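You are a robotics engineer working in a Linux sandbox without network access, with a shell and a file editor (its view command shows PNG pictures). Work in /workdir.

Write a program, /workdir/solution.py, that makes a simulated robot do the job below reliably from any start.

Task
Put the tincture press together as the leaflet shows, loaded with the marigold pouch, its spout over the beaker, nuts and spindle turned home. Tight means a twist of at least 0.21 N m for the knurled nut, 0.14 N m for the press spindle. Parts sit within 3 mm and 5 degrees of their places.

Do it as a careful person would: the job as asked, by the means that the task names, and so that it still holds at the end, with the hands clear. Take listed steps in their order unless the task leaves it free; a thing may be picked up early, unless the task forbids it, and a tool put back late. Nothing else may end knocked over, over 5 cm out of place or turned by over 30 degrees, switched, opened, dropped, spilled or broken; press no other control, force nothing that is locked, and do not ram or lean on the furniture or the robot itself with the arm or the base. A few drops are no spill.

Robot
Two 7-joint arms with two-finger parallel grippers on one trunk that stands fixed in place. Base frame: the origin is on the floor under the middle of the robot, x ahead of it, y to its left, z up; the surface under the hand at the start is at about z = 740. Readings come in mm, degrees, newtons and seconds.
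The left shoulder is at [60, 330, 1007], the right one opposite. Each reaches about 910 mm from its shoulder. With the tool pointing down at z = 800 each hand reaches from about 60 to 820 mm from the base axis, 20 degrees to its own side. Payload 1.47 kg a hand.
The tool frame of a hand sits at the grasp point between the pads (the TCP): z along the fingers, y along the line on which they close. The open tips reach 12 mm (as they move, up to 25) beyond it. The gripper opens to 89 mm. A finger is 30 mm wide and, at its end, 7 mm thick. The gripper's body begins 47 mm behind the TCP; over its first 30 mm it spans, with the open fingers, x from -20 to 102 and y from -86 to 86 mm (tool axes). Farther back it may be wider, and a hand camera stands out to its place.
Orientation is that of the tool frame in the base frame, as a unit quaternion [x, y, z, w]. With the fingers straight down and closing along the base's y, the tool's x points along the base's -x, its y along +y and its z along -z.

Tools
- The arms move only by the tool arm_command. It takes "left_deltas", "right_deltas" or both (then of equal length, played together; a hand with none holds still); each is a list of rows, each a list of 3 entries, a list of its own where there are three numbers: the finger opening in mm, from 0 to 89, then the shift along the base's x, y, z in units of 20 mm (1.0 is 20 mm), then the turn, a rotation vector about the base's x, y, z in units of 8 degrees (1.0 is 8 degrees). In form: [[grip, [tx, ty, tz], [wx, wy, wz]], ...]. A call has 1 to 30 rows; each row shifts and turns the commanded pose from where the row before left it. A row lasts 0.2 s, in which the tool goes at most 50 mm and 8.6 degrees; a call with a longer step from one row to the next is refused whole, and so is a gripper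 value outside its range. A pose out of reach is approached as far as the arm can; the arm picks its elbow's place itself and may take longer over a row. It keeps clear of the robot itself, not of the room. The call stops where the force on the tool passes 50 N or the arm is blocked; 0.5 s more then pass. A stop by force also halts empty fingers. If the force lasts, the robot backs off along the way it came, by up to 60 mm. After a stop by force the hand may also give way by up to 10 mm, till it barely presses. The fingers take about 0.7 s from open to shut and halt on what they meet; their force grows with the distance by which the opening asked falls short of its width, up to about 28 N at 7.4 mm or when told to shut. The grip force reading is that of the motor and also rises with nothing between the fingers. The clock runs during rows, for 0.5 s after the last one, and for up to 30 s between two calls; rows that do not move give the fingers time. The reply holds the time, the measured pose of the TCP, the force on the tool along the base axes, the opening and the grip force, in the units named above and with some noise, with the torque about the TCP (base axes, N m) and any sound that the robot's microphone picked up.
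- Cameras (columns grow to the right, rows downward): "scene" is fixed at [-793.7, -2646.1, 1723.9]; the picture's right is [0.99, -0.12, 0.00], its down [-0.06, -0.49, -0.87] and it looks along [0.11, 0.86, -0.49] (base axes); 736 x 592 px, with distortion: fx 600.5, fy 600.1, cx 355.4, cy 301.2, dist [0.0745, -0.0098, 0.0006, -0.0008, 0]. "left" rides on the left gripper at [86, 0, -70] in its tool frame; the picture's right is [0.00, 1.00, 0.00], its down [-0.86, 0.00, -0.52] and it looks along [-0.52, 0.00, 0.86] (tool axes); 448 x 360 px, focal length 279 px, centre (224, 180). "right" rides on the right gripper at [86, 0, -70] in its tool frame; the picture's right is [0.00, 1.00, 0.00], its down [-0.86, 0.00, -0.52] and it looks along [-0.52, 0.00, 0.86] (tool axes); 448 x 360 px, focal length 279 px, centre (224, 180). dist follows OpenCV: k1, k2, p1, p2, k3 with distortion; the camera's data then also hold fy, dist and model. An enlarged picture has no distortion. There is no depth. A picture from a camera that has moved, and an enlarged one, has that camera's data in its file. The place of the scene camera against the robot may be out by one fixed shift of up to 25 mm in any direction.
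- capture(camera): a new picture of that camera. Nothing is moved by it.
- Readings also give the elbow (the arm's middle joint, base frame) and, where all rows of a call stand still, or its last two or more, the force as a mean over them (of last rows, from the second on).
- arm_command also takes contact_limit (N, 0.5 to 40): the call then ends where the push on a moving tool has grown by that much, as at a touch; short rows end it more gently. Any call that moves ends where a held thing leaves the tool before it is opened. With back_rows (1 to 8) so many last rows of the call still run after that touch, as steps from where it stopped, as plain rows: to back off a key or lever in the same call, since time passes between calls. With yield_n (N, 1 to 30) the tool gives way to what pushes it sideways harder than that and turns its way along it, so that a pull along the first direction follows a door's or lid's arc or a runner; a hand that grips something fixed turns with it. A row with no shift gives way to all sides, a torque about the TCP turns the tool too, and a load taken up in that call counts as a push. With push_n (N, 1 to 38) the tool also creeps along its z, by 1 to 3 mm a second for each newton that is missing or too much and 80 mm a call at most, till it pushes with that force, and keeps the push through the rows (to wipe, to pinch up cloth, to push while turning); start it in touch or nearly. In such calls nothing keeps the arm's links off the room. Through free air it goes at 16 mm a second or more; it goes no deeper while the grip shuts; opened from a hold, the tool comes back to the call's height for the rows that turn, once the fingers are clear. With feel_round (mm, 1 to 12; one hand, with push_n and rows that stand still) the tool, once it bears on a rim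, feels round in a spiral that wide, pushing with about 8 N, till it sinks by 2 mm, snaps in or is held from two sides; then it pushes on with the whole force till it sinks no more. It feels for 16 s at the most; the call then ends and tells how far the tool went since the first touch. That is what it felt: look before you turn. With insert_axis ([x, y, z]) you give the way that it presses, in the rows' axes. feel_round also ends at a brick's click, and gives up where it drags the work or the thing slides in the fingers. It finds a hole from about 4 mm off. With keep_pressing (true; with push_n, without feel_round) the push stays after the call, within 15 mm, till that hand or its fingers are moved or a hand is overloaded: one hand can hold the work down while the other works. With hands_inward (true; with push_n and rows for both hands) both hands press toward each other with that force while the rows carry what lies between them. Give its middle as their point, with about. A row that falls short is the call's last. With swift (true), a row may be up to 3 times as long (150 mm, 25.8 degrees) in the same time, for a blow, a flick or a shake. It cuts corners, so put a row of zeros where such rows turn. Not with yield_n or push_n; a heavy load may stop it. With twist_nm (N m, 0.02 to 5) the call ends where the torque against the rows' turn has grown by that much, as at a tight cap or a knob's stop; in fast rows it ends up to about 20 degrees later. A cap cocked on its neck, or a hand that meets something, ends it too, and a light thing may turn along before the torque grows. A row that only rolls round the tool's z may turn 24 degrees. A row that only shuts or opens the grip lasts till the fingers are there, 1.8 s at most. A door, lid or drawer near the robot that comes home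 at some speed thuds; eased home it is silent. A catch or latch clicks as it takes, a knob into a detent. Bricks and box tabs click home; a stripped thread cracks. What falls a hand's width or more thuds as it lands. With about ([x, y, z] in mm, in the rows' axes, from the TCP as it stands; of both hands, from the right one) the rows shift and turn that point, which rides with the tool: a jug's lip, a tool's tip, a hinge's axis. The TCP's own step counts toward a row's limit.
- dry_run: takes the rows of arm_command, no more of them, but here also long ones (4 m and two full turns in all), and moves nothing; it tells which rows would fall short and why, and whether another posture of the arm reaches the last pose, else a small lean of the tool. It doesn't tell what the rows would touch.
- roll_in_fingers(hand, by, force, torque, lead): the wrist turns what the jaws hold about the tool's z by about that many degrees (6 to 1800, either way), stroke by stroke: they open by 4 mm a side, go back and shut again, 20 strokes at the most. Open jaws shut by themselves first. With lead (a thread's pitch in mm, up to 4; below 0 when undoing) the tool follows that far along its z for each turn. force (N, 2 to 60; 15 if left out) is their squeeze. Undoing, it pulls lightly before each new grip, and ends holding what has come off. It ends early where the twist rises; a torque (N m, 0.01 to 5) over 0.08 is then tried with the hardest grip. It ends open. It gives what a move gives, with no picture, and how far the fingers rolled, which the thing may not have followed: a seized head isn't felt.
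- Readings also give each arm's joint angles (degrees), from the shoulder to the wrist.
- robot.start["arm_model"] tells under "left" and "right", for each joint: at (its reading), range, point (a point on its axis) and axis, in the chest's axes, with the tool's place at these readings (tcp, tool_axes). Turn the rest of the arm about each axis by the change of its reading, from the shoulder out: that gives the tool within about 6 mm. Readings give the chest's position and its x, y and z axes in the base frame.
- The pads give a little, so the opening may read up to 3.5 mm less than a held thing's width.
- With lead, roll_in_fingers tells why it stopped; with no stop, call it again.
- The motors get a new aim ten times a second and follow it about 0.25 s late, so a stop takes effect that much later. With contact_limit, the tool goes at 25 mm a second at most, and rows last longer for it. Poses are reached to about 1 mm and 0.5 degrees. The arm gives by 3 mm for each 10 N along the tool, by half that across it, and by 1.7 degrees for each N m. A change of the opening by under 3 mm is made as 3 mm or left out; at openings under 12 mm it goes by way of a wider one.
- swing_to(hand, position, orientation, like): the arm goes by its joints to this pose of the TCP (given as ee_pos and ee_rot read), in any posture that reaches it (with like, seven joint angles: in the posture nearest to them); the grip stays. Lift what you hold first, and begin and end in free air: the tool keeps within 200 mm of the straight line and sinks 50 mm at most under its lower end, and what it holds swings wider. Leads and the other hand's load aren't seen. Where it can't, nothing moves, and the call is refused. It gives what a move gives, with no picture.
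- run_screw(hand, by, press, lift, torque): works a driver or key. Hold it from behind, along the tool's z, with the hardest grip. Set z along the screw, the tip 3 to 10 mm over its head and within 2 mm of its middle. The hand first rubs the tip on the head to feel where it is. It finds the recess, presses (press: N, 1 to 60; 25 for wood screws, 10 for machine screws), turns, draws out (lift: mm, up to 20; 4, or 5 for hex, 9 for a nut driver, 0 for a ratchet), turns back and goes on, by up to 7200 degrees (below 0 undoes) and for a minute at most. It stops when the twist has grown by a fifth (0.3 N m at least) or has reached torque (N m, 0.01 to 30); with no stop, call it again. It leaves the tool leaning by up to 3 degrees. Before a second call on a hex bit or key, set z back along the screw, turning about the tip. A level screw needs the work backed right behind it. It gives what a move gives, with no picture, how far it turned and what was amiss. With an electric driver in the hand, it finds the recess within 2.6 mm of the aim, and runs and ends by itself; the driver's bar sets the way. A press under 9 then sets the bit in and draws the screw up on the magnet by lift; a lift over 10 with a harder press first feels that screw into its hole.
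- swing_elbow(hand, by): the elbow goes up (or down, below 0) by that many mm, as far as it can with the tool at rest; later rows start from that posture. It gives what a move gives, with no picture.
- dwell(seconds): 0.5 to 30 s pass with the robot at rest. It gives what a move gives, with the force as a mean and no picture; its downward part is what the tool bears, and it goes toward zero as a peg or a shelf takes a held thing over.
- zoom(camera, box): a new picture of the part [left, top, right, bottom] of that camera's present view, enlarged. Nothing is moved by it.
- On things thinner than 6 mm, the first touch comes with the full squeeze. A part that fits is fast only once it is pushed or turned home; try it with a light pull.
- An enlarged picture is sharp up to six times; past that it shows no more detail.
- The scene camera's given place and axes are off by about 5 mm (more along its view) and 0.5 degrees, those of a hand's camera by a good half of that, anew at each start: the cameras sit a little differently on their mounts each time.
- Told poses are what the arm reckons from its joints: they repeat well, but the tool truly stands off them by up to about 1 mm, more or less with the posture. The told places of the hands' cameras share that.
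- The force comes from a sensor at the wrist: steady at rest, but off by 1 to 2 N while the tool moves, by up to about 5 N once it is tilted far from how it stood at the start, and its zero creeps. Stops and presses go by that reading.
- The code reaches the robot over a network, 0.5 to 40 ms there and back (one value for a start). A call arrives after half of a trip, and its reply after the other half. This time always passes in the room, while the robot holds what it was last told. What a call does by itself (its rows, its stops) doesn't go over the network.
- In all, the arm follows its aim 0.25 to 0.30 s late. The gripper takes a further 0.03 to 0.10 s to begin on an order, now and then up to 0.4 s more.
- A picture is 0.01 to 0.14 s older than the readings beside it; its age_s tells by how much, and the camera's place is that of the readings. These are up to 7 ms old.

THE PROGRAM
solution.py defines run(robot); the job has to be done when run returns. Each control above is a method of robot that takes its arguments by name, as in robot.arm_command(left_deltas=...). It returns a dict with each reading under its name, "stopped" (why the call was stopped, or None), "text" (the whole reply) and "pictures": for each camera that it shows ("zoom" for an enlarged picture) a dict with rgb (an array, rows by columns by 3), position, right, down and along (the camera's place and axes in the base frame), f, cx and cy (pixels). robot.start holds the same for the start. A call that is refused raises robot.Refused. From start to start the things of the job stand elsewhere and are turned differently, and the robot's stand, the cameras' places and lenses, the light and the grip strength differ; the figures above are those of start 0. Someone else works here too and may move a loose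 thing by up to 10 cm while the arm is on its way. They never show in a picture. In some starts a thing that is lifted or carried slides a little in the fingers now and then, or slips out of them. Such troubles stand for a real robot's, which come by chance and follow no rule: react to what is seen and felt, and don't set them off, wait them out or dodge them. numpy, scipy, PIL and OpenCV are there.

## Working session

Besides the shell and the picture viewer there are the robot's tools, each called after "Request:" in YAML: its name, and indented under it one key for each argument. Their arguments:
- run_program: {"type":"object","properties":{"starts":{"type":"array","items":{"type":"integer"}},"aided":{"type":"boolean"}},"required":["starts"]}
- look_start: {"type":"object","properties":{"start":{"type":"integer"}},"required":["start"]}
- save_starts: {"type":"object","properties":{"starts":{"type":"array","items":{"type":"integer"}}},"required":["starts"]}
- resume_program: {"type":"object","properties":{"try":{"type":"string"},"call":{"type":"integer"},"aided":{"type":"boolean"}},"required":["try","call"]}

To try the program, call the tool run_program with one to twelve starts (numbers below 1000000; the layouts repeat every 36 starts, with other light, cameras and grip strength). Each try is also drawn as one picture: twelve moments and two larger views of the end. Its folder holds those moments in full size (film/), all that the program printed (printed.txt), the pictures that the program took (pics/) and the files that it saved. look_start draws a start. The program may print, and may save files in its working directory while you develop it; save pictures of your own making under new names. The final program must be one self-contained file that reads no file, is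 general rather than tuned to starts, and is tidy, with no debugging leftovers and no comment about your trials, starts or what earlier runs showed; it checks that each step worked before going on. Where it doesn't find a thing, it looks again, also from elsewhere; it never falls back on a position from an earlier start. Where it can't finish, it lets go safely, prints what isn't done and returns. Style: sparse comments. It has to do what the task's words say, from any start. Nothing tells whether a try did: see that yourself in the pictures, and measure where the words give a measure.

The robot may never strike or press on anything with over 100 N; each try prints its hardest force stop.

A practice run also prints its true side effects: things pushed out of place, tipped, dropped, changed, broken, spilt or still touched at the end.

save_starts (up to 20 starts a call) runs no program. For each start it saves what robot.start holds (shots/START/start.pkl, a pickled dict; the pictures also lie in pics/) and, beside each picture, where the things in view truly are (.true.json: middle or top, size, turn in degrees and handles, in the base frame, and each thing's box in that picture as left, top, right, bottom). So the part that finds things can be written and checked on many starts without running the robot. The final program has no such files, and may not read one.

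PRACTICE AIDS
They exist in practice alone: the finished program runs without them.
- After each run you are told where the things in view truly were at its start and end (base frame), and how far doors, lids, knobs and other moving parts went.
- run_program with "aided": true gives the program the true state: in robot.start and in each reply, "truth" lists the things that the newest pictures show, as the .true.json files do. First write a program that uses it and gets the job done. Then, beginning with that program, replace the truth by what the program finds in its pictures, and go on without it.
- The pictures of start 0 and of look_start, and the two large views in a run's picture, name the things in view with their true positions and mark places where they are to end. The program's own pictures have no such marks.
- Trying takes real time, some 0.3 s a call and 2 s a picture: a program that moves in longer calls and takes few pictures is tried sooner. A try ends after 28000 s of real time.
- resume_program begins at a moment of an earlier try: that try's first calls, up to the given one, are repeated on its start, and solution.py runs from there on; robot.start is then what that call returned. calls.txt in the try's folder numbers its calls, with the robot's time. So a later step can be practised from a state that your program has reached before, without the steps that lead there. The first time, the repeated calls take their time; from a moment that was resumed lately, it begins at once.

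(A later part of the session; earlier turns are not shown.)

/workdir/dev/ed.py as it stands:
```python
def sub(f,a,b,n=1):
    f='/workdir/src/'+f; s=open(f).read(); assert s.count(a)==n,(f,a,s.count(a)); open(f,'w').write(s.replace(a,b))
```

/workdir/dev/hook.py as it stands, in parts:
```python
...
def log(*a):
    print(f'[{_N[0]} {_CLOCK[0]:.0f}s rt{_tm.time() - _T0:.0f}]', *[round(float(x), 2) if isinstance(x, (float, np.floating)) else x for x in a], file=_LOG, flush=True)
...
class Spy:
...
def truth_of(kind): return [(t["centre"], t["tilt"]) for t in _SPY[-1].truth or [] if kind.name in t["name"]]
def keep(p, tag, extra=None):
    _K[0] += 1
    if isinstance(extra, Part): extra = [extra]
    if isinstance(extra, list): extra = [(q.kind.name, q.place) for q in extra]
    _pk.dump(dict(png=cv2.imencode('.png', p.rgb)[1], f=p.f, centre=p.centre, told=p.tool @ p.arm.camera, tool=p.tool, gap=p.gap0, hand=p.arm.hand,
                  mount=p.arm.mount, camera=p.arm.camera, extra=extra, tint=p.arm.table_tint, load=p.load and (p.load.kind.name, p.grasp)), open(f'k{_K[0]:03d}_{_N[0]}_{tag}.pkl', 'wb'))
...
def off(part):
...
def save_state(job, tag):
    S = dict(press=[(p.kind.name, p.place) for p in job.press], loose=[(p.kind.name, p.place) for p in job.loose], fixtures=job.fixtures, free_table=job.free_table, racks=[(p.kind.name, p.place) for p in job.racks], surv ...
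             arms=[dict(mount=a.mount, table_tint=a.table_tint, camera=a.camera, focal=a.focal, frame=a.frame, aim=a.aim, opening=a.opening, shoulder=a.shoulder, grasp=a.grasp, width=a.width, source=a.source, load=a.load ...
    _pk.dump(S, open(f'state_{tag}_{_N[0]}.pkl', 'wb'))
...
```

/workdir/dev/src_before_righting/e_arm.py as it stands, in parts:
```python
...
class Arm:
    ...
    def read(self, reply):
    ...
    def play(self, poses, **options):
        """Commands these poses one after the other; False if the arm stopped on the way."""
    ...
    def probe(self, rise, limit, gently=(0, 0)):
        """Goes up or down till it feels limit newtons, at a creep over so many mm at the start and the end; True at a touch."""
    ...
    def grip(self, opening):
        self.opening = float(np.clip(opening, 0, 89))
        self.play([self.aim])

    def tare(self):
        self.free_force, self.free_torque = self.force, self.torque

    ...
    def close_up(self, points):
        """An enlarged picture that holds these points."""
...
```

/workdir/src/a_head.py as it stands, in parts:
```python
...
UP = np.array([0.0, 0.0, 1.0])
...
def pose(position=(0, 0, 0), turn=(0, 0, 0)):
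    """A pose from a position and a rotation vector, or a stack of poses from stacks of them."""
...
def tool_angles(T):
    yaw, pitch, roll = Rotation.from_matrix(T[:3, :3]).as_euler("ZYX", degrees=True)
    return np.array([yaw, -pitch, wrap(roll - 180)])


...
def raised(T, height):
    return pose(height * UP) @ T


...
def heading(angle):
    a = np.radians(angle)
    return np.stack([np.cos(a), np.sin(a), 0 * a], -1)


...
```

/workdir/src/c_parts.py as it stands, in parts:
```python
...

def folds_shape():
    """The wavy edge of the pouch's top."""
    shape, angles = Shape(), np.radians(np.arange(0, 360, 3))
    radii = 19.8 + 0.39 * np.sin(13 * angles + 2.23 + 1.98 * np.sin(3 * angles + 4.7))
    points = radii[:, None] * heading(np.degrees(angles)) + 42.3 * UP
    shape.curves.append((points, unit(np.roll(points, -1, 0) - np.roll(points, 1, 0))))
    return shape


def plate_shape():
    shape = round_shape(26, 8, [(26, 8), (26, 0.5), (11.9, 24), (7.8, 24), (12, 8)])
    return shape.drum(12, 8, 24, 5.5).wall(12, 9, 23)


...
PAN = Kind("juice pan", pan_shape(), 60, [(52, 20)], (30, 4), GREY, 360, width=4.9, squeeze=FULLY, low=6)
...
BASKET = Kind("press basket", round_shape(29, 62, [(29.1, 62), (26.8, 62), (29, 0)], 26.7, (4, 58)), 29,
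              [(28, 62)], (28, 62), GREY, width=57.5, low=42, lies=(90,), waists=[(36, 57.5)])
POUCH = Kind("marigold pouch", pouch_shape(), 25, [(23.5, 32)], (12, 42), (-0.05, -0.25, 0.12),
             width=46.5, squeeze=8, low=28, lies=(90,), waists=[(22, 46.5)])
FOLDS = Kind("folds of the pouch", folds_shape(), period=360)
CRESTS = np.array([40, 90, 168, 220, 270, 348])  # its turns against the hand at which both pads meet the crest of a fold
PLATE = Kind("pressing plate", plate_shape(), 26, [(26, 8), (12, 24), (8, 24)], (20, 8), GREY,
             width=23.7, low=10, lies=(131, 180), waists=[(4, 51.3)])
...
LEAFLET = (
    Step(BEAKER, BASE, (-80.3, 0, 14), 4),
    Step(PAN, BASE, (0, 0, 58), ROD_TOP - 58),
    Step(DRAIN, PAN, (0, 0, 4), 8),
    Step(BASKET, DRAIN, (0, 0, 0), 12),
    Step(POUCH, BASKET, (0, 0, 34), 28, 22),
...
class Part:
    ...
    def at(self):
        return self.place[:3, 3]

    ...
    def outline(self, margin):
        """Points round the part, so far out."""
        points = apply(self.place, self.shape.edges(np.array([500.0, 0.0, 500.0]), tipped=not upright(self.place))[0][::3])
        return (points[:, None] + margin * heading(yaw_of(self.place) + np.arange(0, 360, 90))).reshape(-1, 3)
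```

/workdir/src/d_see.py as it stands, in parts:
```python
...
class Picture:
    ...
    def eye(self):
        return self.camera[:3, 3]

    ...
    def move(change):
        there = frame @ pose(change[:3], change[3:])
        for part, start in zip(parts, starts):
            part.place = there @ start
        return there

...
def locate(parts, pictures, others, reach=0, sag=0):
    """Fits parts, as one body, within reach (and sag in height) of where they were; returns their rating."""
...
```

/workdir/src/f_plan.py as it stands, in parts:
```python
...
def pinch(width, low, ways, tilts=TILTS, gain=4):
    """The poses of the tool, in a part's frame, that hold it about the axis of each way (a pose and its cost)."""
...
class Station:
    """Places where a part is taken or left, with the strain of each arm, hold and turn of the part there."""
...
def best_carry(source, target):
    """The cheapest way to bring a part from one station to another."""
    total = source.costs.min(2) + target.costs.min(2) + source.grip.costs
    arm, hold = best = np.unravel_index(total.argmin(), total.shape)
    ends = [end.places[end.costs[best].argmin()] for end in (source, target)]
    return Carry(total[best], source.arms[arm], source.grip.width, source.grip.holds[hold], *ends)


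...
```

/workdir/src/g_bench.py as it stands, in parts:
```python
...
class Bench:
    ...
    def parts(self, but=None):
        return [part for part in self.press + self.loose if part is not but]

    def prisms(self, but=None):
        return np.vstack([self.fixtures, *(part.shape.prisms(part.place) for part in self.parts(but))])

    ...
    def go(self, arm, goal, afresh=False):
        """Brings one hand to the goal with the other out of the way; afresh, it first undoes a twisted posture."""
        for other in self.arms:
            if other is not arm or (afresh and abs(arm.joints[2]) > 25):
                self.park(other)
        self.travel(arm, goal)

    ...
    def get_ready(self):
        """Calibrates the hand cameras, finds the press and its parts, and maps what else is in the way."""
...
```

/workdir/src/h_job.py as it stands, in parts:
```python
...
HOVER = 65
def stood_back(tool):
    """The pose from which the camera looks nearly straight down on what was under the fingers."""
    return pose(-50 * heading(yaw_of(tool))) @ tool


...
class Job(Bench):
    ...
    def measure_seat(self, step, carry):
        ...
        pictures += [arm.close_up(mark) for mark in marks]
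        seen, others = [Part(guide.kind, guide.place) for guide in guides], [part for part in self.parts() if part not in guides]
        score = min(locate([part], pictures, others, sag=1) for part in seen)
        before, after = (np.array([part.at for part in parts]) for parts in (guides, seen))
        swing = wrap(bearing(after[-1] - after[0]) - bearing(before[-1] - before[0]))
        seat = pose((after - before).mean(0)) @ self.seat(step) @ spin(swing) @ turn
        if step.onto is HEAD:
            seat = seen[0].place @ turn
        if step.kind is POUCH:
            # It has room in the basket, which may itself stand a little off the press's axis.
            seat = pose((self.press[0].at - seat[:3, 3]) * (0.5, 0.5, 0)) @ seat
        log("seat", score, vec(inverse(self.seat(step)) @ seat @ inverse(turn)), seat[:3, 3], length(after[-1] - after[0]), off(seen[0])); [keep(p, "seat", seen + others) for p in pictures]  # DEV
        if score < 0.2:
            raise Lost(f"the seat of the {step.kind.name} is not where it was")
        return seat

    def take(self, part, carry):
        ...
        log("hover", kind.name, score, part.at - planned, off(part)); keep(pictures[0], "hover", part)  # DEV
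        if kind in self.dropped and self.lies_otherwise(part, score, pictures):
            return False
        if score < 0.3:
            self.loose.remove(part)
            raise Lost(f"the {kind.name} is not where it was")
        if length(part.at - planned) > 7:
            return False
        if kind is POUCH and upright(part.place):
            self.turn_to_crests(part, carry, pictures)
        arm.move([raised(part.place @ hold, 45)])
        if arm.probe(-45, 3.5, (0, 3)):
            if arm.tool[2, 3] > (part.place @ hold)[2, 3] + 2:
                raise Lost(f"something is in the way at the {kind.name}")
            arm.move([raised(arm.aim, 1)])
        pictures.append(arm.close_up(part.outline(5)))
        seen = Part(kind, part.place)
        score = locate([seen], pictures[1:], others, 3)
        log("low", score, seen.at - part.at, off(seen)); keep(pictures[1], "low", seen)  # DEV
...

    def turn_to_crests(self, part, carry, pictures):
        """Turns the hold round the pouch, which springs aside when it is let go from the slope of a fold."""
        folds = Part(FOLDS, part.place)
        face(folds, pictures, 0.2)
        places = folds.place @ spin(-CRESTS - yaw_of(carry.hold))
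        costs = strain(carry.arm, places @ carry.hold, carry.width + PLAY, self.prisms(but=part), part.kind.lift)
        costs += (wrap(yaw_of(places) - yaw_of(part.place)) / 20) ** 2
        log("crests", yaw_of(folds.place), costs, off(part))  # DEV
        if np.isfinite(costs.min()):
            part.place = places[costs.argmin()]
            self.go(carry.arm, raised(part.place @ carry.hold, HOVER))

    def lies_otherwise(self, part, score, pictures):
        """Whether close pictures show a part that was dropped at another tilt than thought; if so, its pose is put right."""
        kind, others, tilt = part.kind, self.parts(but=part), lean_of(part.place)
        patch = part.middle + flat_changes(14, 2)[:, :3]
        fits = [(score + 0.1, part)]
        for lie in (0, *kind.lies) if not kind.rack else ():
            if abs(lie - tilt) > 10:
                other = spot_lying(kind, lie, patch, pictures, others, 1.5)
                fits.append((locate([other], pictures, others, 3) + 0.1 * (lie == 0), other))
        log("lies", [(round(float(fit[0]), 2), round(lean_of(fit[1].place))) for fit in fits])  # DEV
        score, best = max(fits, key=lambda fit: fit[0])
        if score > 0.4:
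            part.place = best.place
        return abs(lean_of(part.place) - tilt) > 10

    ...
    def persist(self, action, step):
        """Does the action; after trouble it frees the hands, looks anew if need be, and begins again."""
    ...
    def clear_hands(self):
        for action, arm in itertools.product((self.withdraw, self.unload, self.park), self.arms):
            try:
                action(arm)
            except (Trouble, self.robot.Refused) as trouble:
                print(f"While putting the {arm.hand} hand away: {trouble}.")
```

```bash
cd /workdir/runs && sed -n '/^\[19[0-9] /,/^\[283 /p' 045_start30/log.txt | cut -c1-230 | head -30; echo; sed -n '/^\[53[0-9] /,/^\[64[0-9] /p' 045_start38/log.txt | cut -c1-230 | head -50
```

```text
[191 174s rt187] low 0.52 [0.06 0.03 0.  ] ERR [-0.1 -0.5  0. ] yaw -98.0 tilt 0/0.0 true [834. 385. 740.]
[192 175s rt189] grip 47.1 22.6 [0.54 0.19 0.13] grasp [-0.26  0.    0.31] y -0.31
[194 177s rt192] load marigold pouch 0.57 0.58 0.62 [-0.08  0.07 -0.01  0.06  0.07 -0.  ] ERR [-0.2 -0.6 -0.3] yaw -99.0 tilt 0/0.2 true [834. 385. 785.]
[203 184s rt200] DROP A [-0.12  0.99] [-0.88  0.64] tilt 0 25 47.1 [(47.1, 0.3), (47.1, 0.2), (48.0, 0.6), (55.5, 1.0)]
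[207 188s rt203] hover marigold pouch 0.64 [ 0.79 -0.53  0.  ] ERR [ 0.4 -0.8  0. ] yaw -99.0 tilt 0/0.0 true [834. 387. 740.]
[207 188s rt203] crests -100.0 [inf inf inf inf 7.4 inf] ERR [ 0.4 -0.8  0. ] yaw -99.0 tilt 0/0.0 true [834. 387. 740.]
[212 195s rt208] low 0.04 [ 4.06 -0.63  0.  ] ERR [-82.6  12.6   0. ] yaw -102.0 tilt 0/0.0 true [921. 373. 740.]
[212 195s rt208] TROUBLE Lost('the marigold pouch is not where it was')
[273 224s rt256] spotted marigold pouch 0.64 [921.67 372.62 740.  ] 0.0 0.0
[273 224s rt256] SURVEY missing [] odd {}
[279 237s rt265] hover marigold pouch 0.0 [0. 0. 0.] ERR [ 0.7 -0.4  0. ] yaw -102.0 tilt 0/0.0 true [921. 373. 740.]
[279 237s rt265] TROUBLE Lost('the marigold pouch is not where it was')
[339 262s rt307] spotted marigold pouch 0.53 [922.1  373.48 740.  ] 0.0 0.0
[339 262s rt307] SURVEY missing [] odd {}
[346 276s rt315] hover marigold pouch 0.0 [0. 0. 0.] ERR [1.1 0.5 0. ] yaw -102.0 tilt 0/0.0 true [921. 373. 740.]
[346 276s rt315] TROUBLE Lost('the marigold pouch is not where it was')
[406 302s rt355] spotted marigold pouch 0.64 [921.64 374.01 740.  ] 0.0 0.0
[406 302s rt355] SURVEY missing [] odd {}
[412 314s rt364] hover marigold pouch 0.0 [0. 0. 0.] ERR [0.6 1.  0. ] yaw -102.0 tilt 0/0.0 true [921. 373. 740.]
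[412 314s rt364] TROUBLE Lost('the marigold pouch is not where it was')
[472 340s rt407] spotted marigold pouch 0.58 [920.78 374.25 740.  ] 0.0 0.0
[472 340s rt407] SURVEY missing [] odd {}
[478 351s rt413] hover marigold pouch 0.0 [0. 0. 0.] ERR [-0.2  1.3  0. ] yaw -102.0 tilt 0/0.0 true [921. 373. 740.]
[478 351s rt413] TROUBLE Lost('the marigold pouch is not where it was')
[538 378s rt442] spotted marigold pouch 0.63 [920.63 373.16 740.  ] 0.0 0.0
[538 378s rt442] SURVEY missing [] odd {}
[544 390s rt448] hover marigold pouch 0.0 [0. 0. 0.] ERR [-0.4  0.2  0. ] yaw -102.0 tilt 0/0.0 true [921. 373. 740.]
[544 390s rt448] TROUBLE Lost('the marigold pouch is not where it was')
[604 416s rt483] spotted marigold pouch 0.58 [921.05 373.48 740.  ] 0.0 0.0
[604 416s rt483] SURVEY missing [] odd {}

[530 488s rt484] frame 0.81 [ 0.32 -0.5   0.    0.    0.   -0.01]
[533 490s rt486] seat 0.8 [ 0.02  0.18  0.14  0.    0.   -0.  ] [628.45 -29.88 754.64] 0.0 ERR [32.7  0.2  0.6] yaw 90.1 tilt 0/0.0 true [676. -30. 740.]
[539 500s rt493] hover beaker 0.77 [ 0.31 -0.    0.  ] ERR [0.2 0.  0. ] yaw 104.0 tilt 0/0.0 true [502. -93. 740.]
[542 505s rt497] low 0.77 [ 0.09 -0.34  0.  ] ERR [ 0.3 -0.3  0. ] yaw 104.0 tilt 0/0.0 true [502. -93. 740.]
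[543 506s rt498] grip 41.8 18.6 [-0.08 -0.21 -0.26] grasp [ 0.79  0.   -0.15] y -0.12
[545 509s rt502] load beaker 0.72 0.72 0.72 [-0.24  0.02 -0.01 -0.14  0.12 -0.  ] ERR [0.2 0.1 1. ] yaw 104.0 tilt 0/0.2 true [502. -93. 785.]
[547 510s rt504] STOP stopped in row 5 (right hand): the held thing left the tool; the commanded pose is now the measured one
[547 510s rt504] SOUND heard: thud
[547 510s rt504] TROUBLE Lost('the beaker slipped from the fingers') [array([ 340.3,  410. , 1130.5]), array([515.7, -85.9, 897.2])] [([576.0, -84.0, 759.0], 180)]
[610 544s rt548] spotted beaker 0.59 [579.41 -84.59 740.  ] 0.0 0.0
[610 544s rt548] SURVEY missing [] odd {'small beaker': ([580.0, -84.0, 759.0], 180, 123.0)}
[610 544s rt548] PLAN beaker direct 8.55 right 41.3 [40.  5.  0.] [0.06 5.   0.  ] [579.41 -84.59 740.  ] [628.43 -30.06 754.49] 0.0 0.0
[615 550s rt553] frame 0.8 [-0.38 -0.13  0.    0.    0.   -0.03]
[618 553s rt556] seat 0.8 [-0.05  0.13 -0.45  0.    0.   -0.  ] [628.   -30.02 754.04] 0.0 ERR [32.3  0.   0. ] yaw 90.1 tilt 0/0.0 true [676. -30. 740.]
[624 562s rt563] hover beaker 0.65 [0.67 0.76 0.  ] LYING err [0.1 0.2 0. ] tilt 180/0.0 yaw 123.0/0 centre [580.0, -84.0, 759.0]
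[624 562s rt564] lies [(0.75, 0), (0.27, 90)]
[627 567s rt568] low 0.73 [0.41 0.37 0.  ] LYING err [0.5 0.5 0. ] tilt 180/0.0 yaw 123.0/0 centre [580.0, -84.0, 759.0]
[628 568s rt569] grip 41.8 18.3 [ 0.   -0.41 -0.44] grasp [0.   0.   0.51] y -0.07
[630 571s rt573] load beaker 0.64 0.63 0.63 [-0.22 -0.01 -0.06  0.07 -0.45  0.  ] LYING err [ 0.5  0.2 -0.4] tilt 180/0.4 yaw 123.0/-122 centre [580.0, -84.0, 804.0]
[633 574s rt578] frame 0.79 [-0.3  -0.63  0.    0.    0.    0.18]
[634 574s rt579] load beaker 0.66 0.66 0.66 [-0.12 -0.02 -0.08 -0.06  0.01 -0.  ] LYING err [ 0.1 -0.7 -1. ] tilt 180/0.0 yaw 83.0/-176 centre [578.0, -30.0, 991.0]
[639 585s rt595] load beaker 0.64 0.64 0.64 [-0.04  0.04 -0.06  0.01 -0.17  0.  ] LYING err [ 0.1 -0.1 -1.3] tilt 180/0.2 yaw 83.0/-177 centre [628.0, -30.0, 803.0]
[641 588s rt598]   entry (0, 0) [ 0.39  0.54  0.32  0.01 -0.2   0.19] LYING err [ 0.3 -0.5 -0.6] tilt 180/0.2 yaw 83.0/-177 centre [628.0, -29.0, 783.0]
```

View /workdir/runs/045_start30/film.png

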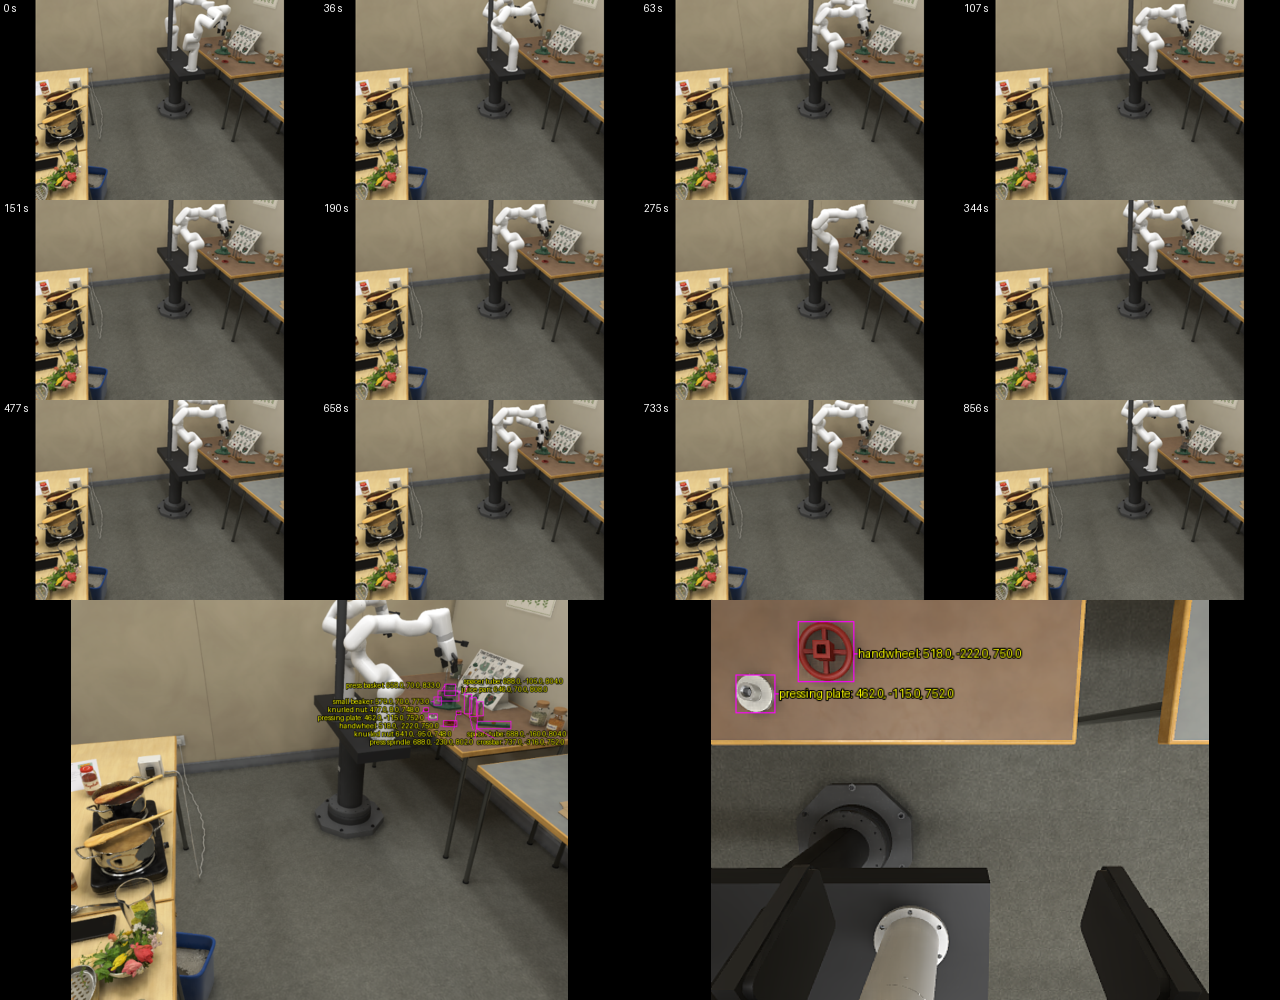

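```bash
cd /workdir/dev && cp -r ../src src_with_crests && python - <<'EOF'
from ed import sub
s=open('/workdir/src/c_parts.py').read()
a=s.index('def folds_shape'); b=s.index('def plate_shape'); s=s[:a]+s[b:]
a=s.index('FOLDS = Kind'); b=s.index('PLATE = Kind'); s=s[:a]+s[b:]
open('/workdir/src/c_parts.py','w').write(s)
s=open('/workdir/src/h_job.py').read()
a=s.index('    def turn_to_crests'); b=s.index('    def lies_otherwise'); s=s[:a]+s[b:]
a=s.index('        if kind is POUCH and upright'); b=s.index('        arm.move([raised(part.place @ hold, 45)])'); s=s[:a]+s[b:]
a=s.index('        if step.kind is POUCH:\n'); b=s.index('        log("seat"'); s=s[:a]+s[b:]
open('/workdir/src/h_job.py','w').write(s)
EOF
cat > e12.py <<'EOF'
import traceback
LIMIT = 3300
def run(robot):
    job = Job(Spy(robot))
    try:
        job.get_ready()
        for step in LEAFLET[:5]: job.persist(job.fit, step)
        save_state(job, 5)
        pouch = job.press[-1]; pan = next(p for p in job.press if p.kind is PAN)
        station = Station(job.arms, POUCH, pinch(0, 42.3, [(np.eye(4), 0)]), [pouch.place], job.prisms(but=pouch), 0, HOVER)
        carry = best_carry(station, station); arm = carry.arm; hold = pose(-pouch.at) @ carry.source @ carry.hold
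        log('HOLD', arm.hand, carry.cost, tool_angles(hold))
        rng = np.random.default_rng(int(pouch.at[0]))
        def look():
            job.go(arm, stood_back(pose(pan.at * (1, 1, 0) + (pouch.at[2] + HOVER) * UP) @ hold)); arm.grip(0)
            pictures = [arm.close_up(np.vstack([pan.outline(3), pouch.outline(3)]))]
            s = [locate([p], pictures, job.parts(), 3) for p in (pan, pouch)]
            keep(pictures[0], 'centre', [pan, pouch])
            log('LOOK', np.array(s), (pouch.at - pan.at)[:2], off(pouch), off(pan), truth_of(BASKET))
            return (pouch.at - pan.at) * (1, 1, 0)
        miss = look()
        for k in range(12):
            goal = 2.2 * heading(rng.uniform(0, 360)) * (k % 2)
            limit = (2, 3, 5)[k // 2 % 3]
            arm.move([raised(pose(pouch.at) @ hold, 20)]); arm.tare()
            touched = arm.probe(-24, limit, (0, 8)); arm.play([arm.aim] * 3); f0 = arm.force - arm.free_force; t0 = arm.tool[:3, 3].copy()
            shift = goal - miss
            arm.play([pose(shift * f) @ arm.aim for f in (0.33, 0.67, 1, 1, 1, 1)], contact_limit=8); f1 = arm.force - arm.free_force; t1 = arm.tool[:3, 3].copy()
            arm.move([raised(arm.aim, 20)])
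            new = look()
            log('DRAG', limit, touched, 'z', t0[2] - (pose(pouch.at) @ hold)[2, 3], 'asked', shift[:2], 'tool', (t1 - t0)[:2], 'moved', (new - miss)[:2], f0, f1)
            miss = new
    except Exception:
        log('FAIL', traceback.format_exc())
    job.clear_hands()
EOF
cd .. && dev/build.sh dev/e12.py
```

```text
1950 solution.py
```

Request:
run_program:
  starts: [42,43,44,46,47,48]
  aided: true

```text
start 42: the program ran to its end; ended at 478 s after 410 calls; force stops 0; side effects: none; picture: runs/046_start42/film.png
truly, at the start (base frame, mm): small beaker middle [369.0, -271.0, 759.0], turned -169.0 degrees; juice pan middle [392.0, 190.0, 750.0], turned 60.0 degrees; drain plate middle [661.0, 109.0, 746.0], turned 9.0 degrees; press basket middle [756.0, 264.0, 771.0], turned 44.0 degrees; marigold pouch middle [590.0, 191.0, 761.0], turned 16.0 degrees; pressing plate middle [327.0, 33.0, 752.0], turned 125.0 degrees; spacer tube middle [588.0, -205.0, 804.0], turned -90.0 degrees; spacer tube middle [588.0, -260.0, 804.0], turned -90.0 degrees; crossbar middle [654.0, -320.0, 752.0], turned -77.0 degrees; handwheel middle [424.0, -400.0, 750.0], turned 26.0 degrees; knurled nut middle [358.0, -155.0, 748.0], turned 94.0 degrees; knurled nut middle [537.0, -214.0, 748.0], turned 75.0 degrees; press spindle middle [588.0, -330.0, 802.0], turned -90.0 degrees; press base middle [526.0, -30.0, 846.0], turned -90.0 degrees
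truly, at the end (base frame, mm): small beaker middle [479.0, -30.0, 773.0], turned -179.0 degrees; juice pan middle [547.0, -30.0, 808.0], turned -90.0 degrees; drain plate middle [559.0, -31.0, 808.0], turned -91.0 degrees; press basket middle [560.0, -30.0, 833.0], turned 6.0 degrees; marigold pouch middle [562.0, -30.0, 835.0], turned 16.0 degrees; pressing plate middle [327.0, 33.0, 752.0], turned 125.0 degrees; spacer tube middle [588.0, -205.0, 804.0], turned -90.0 degrees; spacer tube middle [588.0, -260.0, 804.0], turned -90.0 degrees; crossbar middle [654.0, -320.0, 752.0], turned -77.0 degrees; handwheel middle [424.0, -400.0, 750.0], turned 26.0 degrees; knurled nut middle [358.0, -155.0, 748.0], turned 94.0 degrees; knurled nut middle [537.0, -214.0, 748.0], turned 75.0 degrees; press spindle middle [588.0, -330.0, 802.0], turned -90.0 degrees

start 43: the program ran to its end; ended at 536 s after 437 calls; force stops 0; side effects: none; picture: runs/046_start43/film.png
truly, at the start (base frame, mm): small beaker middle [485.0, 33.0, 759.0], turned -168.0 degrees; juice pan middle [561.0, 304.0, 750.0], turned 67.0 degrees; drain plate middle [495.0, 107.0, 746.0], turned 96.0 degrees; press basket middle [718.0, 136.0, 771.0], turned -39.0 degrees; marigold pouch middle [757.0, 328.0, 761.0], turned -173.0 degrees; pressing plate middle [814.0, 211.0, 752.0], turned 15.0 degrees; spacer tube middle [738.0, -205.0, 804.0], turned -90.0 degrees; spacer tube middle [738.0, -260.0, 804.0], turned -90.0 degrees; crossbar middle [633.0, -267.0, 752.0], turned 96.0 degrees; handwheel middle [732.0, -473.0, 750.0], turned 50.0 degrees; knurled nut middle [793.0, -114.0, 748.0], turned 72.0 degrees; knurled nut middle [475.0, -177.0, 748.0], turned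 -23.0 degrees; press spindle middle [738.0, -330.0, 802.0], turned -90.0 degrees
truly, at the end (base frame, mm): small beaker middle [629.0, -30.0, 773.0], turned 112.0 degrees; juice pan middle [697.0, -30.0, 808.0], turned -90.0 degrees; drain plate middle [709.0, -29.0, 808.0], turned 127.0 degrees; press basket middle [709.0, -29.0, 833.0], turned 31.0 degrees; marigold pouch middle [710.0, -29.0, 835.0], turned -123.0 degrees; pressing plate middle [814.0, 211.0, 752.0], turned 15.0 degrees; spacer tube middle [738.0, -205.0, 804.0], turned -90.0 degrees; spacer tube middle [738.0, -260.0, 804.0], turned -90.0 degrees; crossbar middle [633.0, -267.0, 752.0], turned 96.0 degrees; handwheel middle [732.0, -473.0, 750.0], turned 50.0 degrees; knurled nut middle [793.0, -114.0, 748.0], turned 72.0 degrees; knurled nut middle [475.0, -177.0, 748.0], turned -23.0 degrees; press spindle middle [738.0, -330.0, 802.0], turned -90.0 degrees

start 44: the program ran to its end; ended at 484 s after 404 calls; force stops 0; side effects: none; picture: runs/046_start44/film.png
truly, at the start (base frame, mm): small beaker middle [620.0, -76.0, 759.0], turned 1.0 degrees; juice pan middle [682.0, 520.0, 750.0], turned -12.0 degrees; drain plate middle [667.0, 274.0, 746.0], turned -111.0 degrees; press basket middle [671.0, 367.0, 771.0], turned 69.0 degrees; marigold pouch middle [465.0, 444.0, 761.0], turned -83.0 degrees; pressing plate middle [540.0, 269.0, 752.0], turned 80.0 degrees; spacer tube middle [688.0, -55.0, 804.0], turned -90.0 degrees; spacer tube middle [688.0, -110.0, 804.0], turned -90.0 degrees; crossbar middle [746.0, -281.0, 752.0], turned 10.0 degrees; handwheel middle [504.0, -128.0, 750.0], turned -49.0 degrees; knurled nut middle [480.0,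 17.0, 748.0], turned 98.0 degrees; knurled nut middle [490.0, 160.0, 748.0], turned 29.0 degrees; press spindle middle [688.0, -180.0, 802.0], turned -90.0 degrees; press base middle [626.0, 120.0, 846.0], turned -90.0 degrees
truly, at the end (base frame, mm): small beaker middle [578.0, 120.0, 773.0], turned 71.0 degrees; juice pan middle [646.0, 121.0, 808.0], turned -90.0 degrees; drain plate middle [658.0, 120.0, 808.0], turned 149.0 degrees; press basket middle [659.0, 121.0, 833.0], turned 20.0 degrees; marigold pouch middle [660.0, 121.0, 835.0], turned 117.0 degrees; pressing plate middle [540.0, 269.0, 752.0], turned 80.0 degrees; spacer tube middle [688.0, -55.0, 804.0], turned -90.0 degrees; spacer tube middle [688.0, -110.0, 804.0], turned -90.0 degrees; crossbar middle [746.0, -281.0, 752.0], turned 10.0 degrees; handwheel middle [504.0, -128.0, 750.0], turned -49.0 degrees; knurled nut middle [480.0, 17.0, 748.0], turned 98.0 degrees; knurled nut middle [490.0, 160.0, 748.0], turned 29.0 degrees; press spindle middle [688.0, -180.0, 802.0], turned -90.0 degrees

start 46: the program ran to its end; ended at 649 s after 645 calls; force stops 0; side effects: none; picture: runs/046_start46/film.png
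truly, at the start (base frame, mm): small beaker middle [674.0, -144.0, 759.0], turned -48.0 degrees; juice pan middle [607.0, 313.0, 750.0], turned -175.0 degrees; drain plate middle [672.0, 186.0, 746.0], turned -59.0 degrees; press basket middle [717.0, 464.0, 771.0], turned -95.0 degrees; marigold pouch middle [824.0, 184.0, 761.0], turned 8.0 degrees; pressing plate middle [500.0, 46.0, 752.0], turned 142.0 degrees; spacer tube middle [738.0, -155.0, 804.0], turned -90.0 degrees; spacer tube middle [738.0, -210.0, 804.0], turned -90.0 degrees; crossbar middle [849.0, -253.0, 752.0], turned -102.0 degrees; handwheel middle [572.0, -239.0, 750.0], turned -152.0 degrees; knurled nut middle [549.0, 148.0, 748.0], turned -59.0 degrees; knurled nut middle [467.0, -236.0, 748.0], turned 106.0 degrees; press spindle middle [738.0, -280.0, 802.0], turned -90.0 degrees
truly, at the end (base frame, mm): small beaker middle [629.0, 21.0, 773.0], turned -67.0 degrees; juice pan middle [696.0, 20.0, 808.0], turned -90.0 degrees; drain plate middle [709.0, 19.0, 808.0], turned 30.0 degrees; press basket middle [708.0, 19.0, 833.0], turned -166.0 degrees; marigold pouch middle [710.0, 20.0, 835.0], turned -47.0 degrees; pressing plate middle [500.0, 46.0, 752.0], turned 142.0 degrees; spacer tube middle [738.0, -155.0, 804.0], turned -90.0 degrees; spacer tube middle [738.0, -210.0, 804.0], turned -90.0 degrees; crossbar middle [849.0, -253.0, 752.0], turned -102.0 degrees; handwheel middle [572.0, -239.0, 750.0], turned -152.0 degrees; knurled nut middle [549.0, 148.0, 748.0], turned -59.0 degrees; knurled nut middle [467.0, -236.0, 748.0], turned 106.0 degrees; press spindle middle [738.0, -280.0, 802.0], turned -90.0 degrees

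start 47: the program ran to its end; ended at 361 s after 307 calls; force stops 0; side effects: none; picture: runs/046_start47/film.png
truly, at the start (base frame, mm): small beaker middle [755.0, -285.0, 759.0], turned -120.0 degrees; juice pan middle [518.0, 147.0, 750.0], turned -176.0 degrees; drain plate middle [486.0, 18.0, 746.0], turned 158.0 degrees; press basket middle [782.0, 345.0, 771.0], turned 57.0 degrees; marigold pouch middle [675.0, 164.0, 761.0], turned -159.0 degrees; pressing plate middle [767.0, -127.0, 752.0], turned 114.0 degrees; spacer tube middle [688.0, -255.0, 804.0], turned -90.0 degrees; spacer tube middle [688.0, -310.0, 804.0], turned -90.0 degrees; crossbar middle [615.0, -392.0, 752.0], turned 94.0 degrees; handwheel middle [489.0, -352.0, 750.0], turned 36.0 degrees; knurled nut middle [459.0, -226.0, 748.0], turned -18.0 degrees; knurled nut middle [878.0, -250.0, 748.0], turned -156.0 degrees; press spindle middle [688.0, -380.0, 802.0], turned -90.0 degrees; press base middle [626.0, -80.0, 846.0], turned -90.0 degrees
truly, at the end (base frame, mm): small beaker middle [579.0, -80.0, 773.0], turned -120.0 degrees; juice pan middle [647.0, -80.0, 808.0], turned -90.0 degrees; drain plate middle [658.0, -80.0, 808.0], turned -172.0 degrees; press basket middle [658.0, -80.0, 833.0], turned 7.0 degrees; marigold pouch middle [656.0, -81.0, 835.0], turned -127.0 degrees; pressing plate middle [767.0, -127.0, 752.0], turned 114.0 degrees; spacer tube middle [688.0, -255.0, 804.0], turned -90.0 degrees; spacer tube middle [688.0, -310.0, 804.0], turned -90.0 degrees; crossbar middle [615.0, -392.0, 752.0], turned 94.0 degrees; handwheel middle [489.0, -352.0, 750.0], turned 36.0 degrees; knurled nut middle [459.0, -226.0, 748.0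], turned -18.0 degrees; knurled nut middle [878.0, -250.0, 748.0], turned -156.0 degrees; press spindle middle [688.0, -380.0, 802.0], turned -90.0 degrees
While putting the right hand away: the right arm was stopped on its way.

start 48: the program ran to its end; ended at 553 s after 505 calls; force stops 0; side effects: none; picture: runs/046_start48/film.png
truly, at the start (base frame, mm): small beaker middle [411.0, 218.0, 759.0], turned -86.0 degrees; juice pan middle [361.0, 404.0, 750.0], turned -64.0 degrees; drain plate middle [566.0, 289.0, 746.0], turned -78.0 degrees; press basket middle [621.0, 112.0, 771.0], turned 133.0 degrees; marigold pouch middle [527.0, 411.0, 761.0], turned -106.0 degrees; pressing plate middle [342.0, -56.0, 752.0], turned -47.0 degrees; spacer tube middle [538.0, -105.0, 804.0], turned -90.0 degrees; spacer tube middle [538.0, -160.0, 804.0], turned -90.0 degrees; crossbar middle [444.0, -235.0, 752.0], turned 89.0 degrees; handwheel middle [317.0, -167.0, 750.0], turned 9.0 degrees; knurled nut middle [432.0, -91.0, 748.0], turned -144.0 degrees; knurled nut middle [598.0, -5.0, 748.0], turned -16.0 degrees; press spindle middle [538.0, -230.0, 802.0], turned -90.0 degrees; press base middle [476.0, 70.0, 846.0], turned -90.0 degrees; leaflet middle [807.0, 26.0, 873.0], turned -88.0 degrees
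truly, at the end (base frame, mm): small beaker middle [429.0, 70.0, 773.0], turned -166.0 degrees; juice pan middle [497.0, 70.0, 808.0], turned -90.0 degrees; drain plate middle [509.0, 70.0, 808.0], turned 178.0 degrees; press basket middle [508.0, 70.0, 833.0], turned 32.0 degrees; marigold pouch middle [510.0, 69.0, 835.0], turned 173.0 degrees; pressing plate middle [342.0, -56.0, 752.0], turned -47.0 degrees; spacer tube middle [538.0, -105.0, 804.0], turned -90.0 degrees; spacer tube middle [538.0, -160.0, 804.0], turned -90.0 degrees; crossbar middle [444.0, -235.0, 752.0], turned 89.0 degrees; handwheel middle [317.0, -167.0, 750.0], turned 9.0 degrees; knurled nut middle [432.0, -91.0, 748.0], turned -144.0 degrees; press spindle middle [538.0, -230.0, 802.0], turned -90.0 degrees
```

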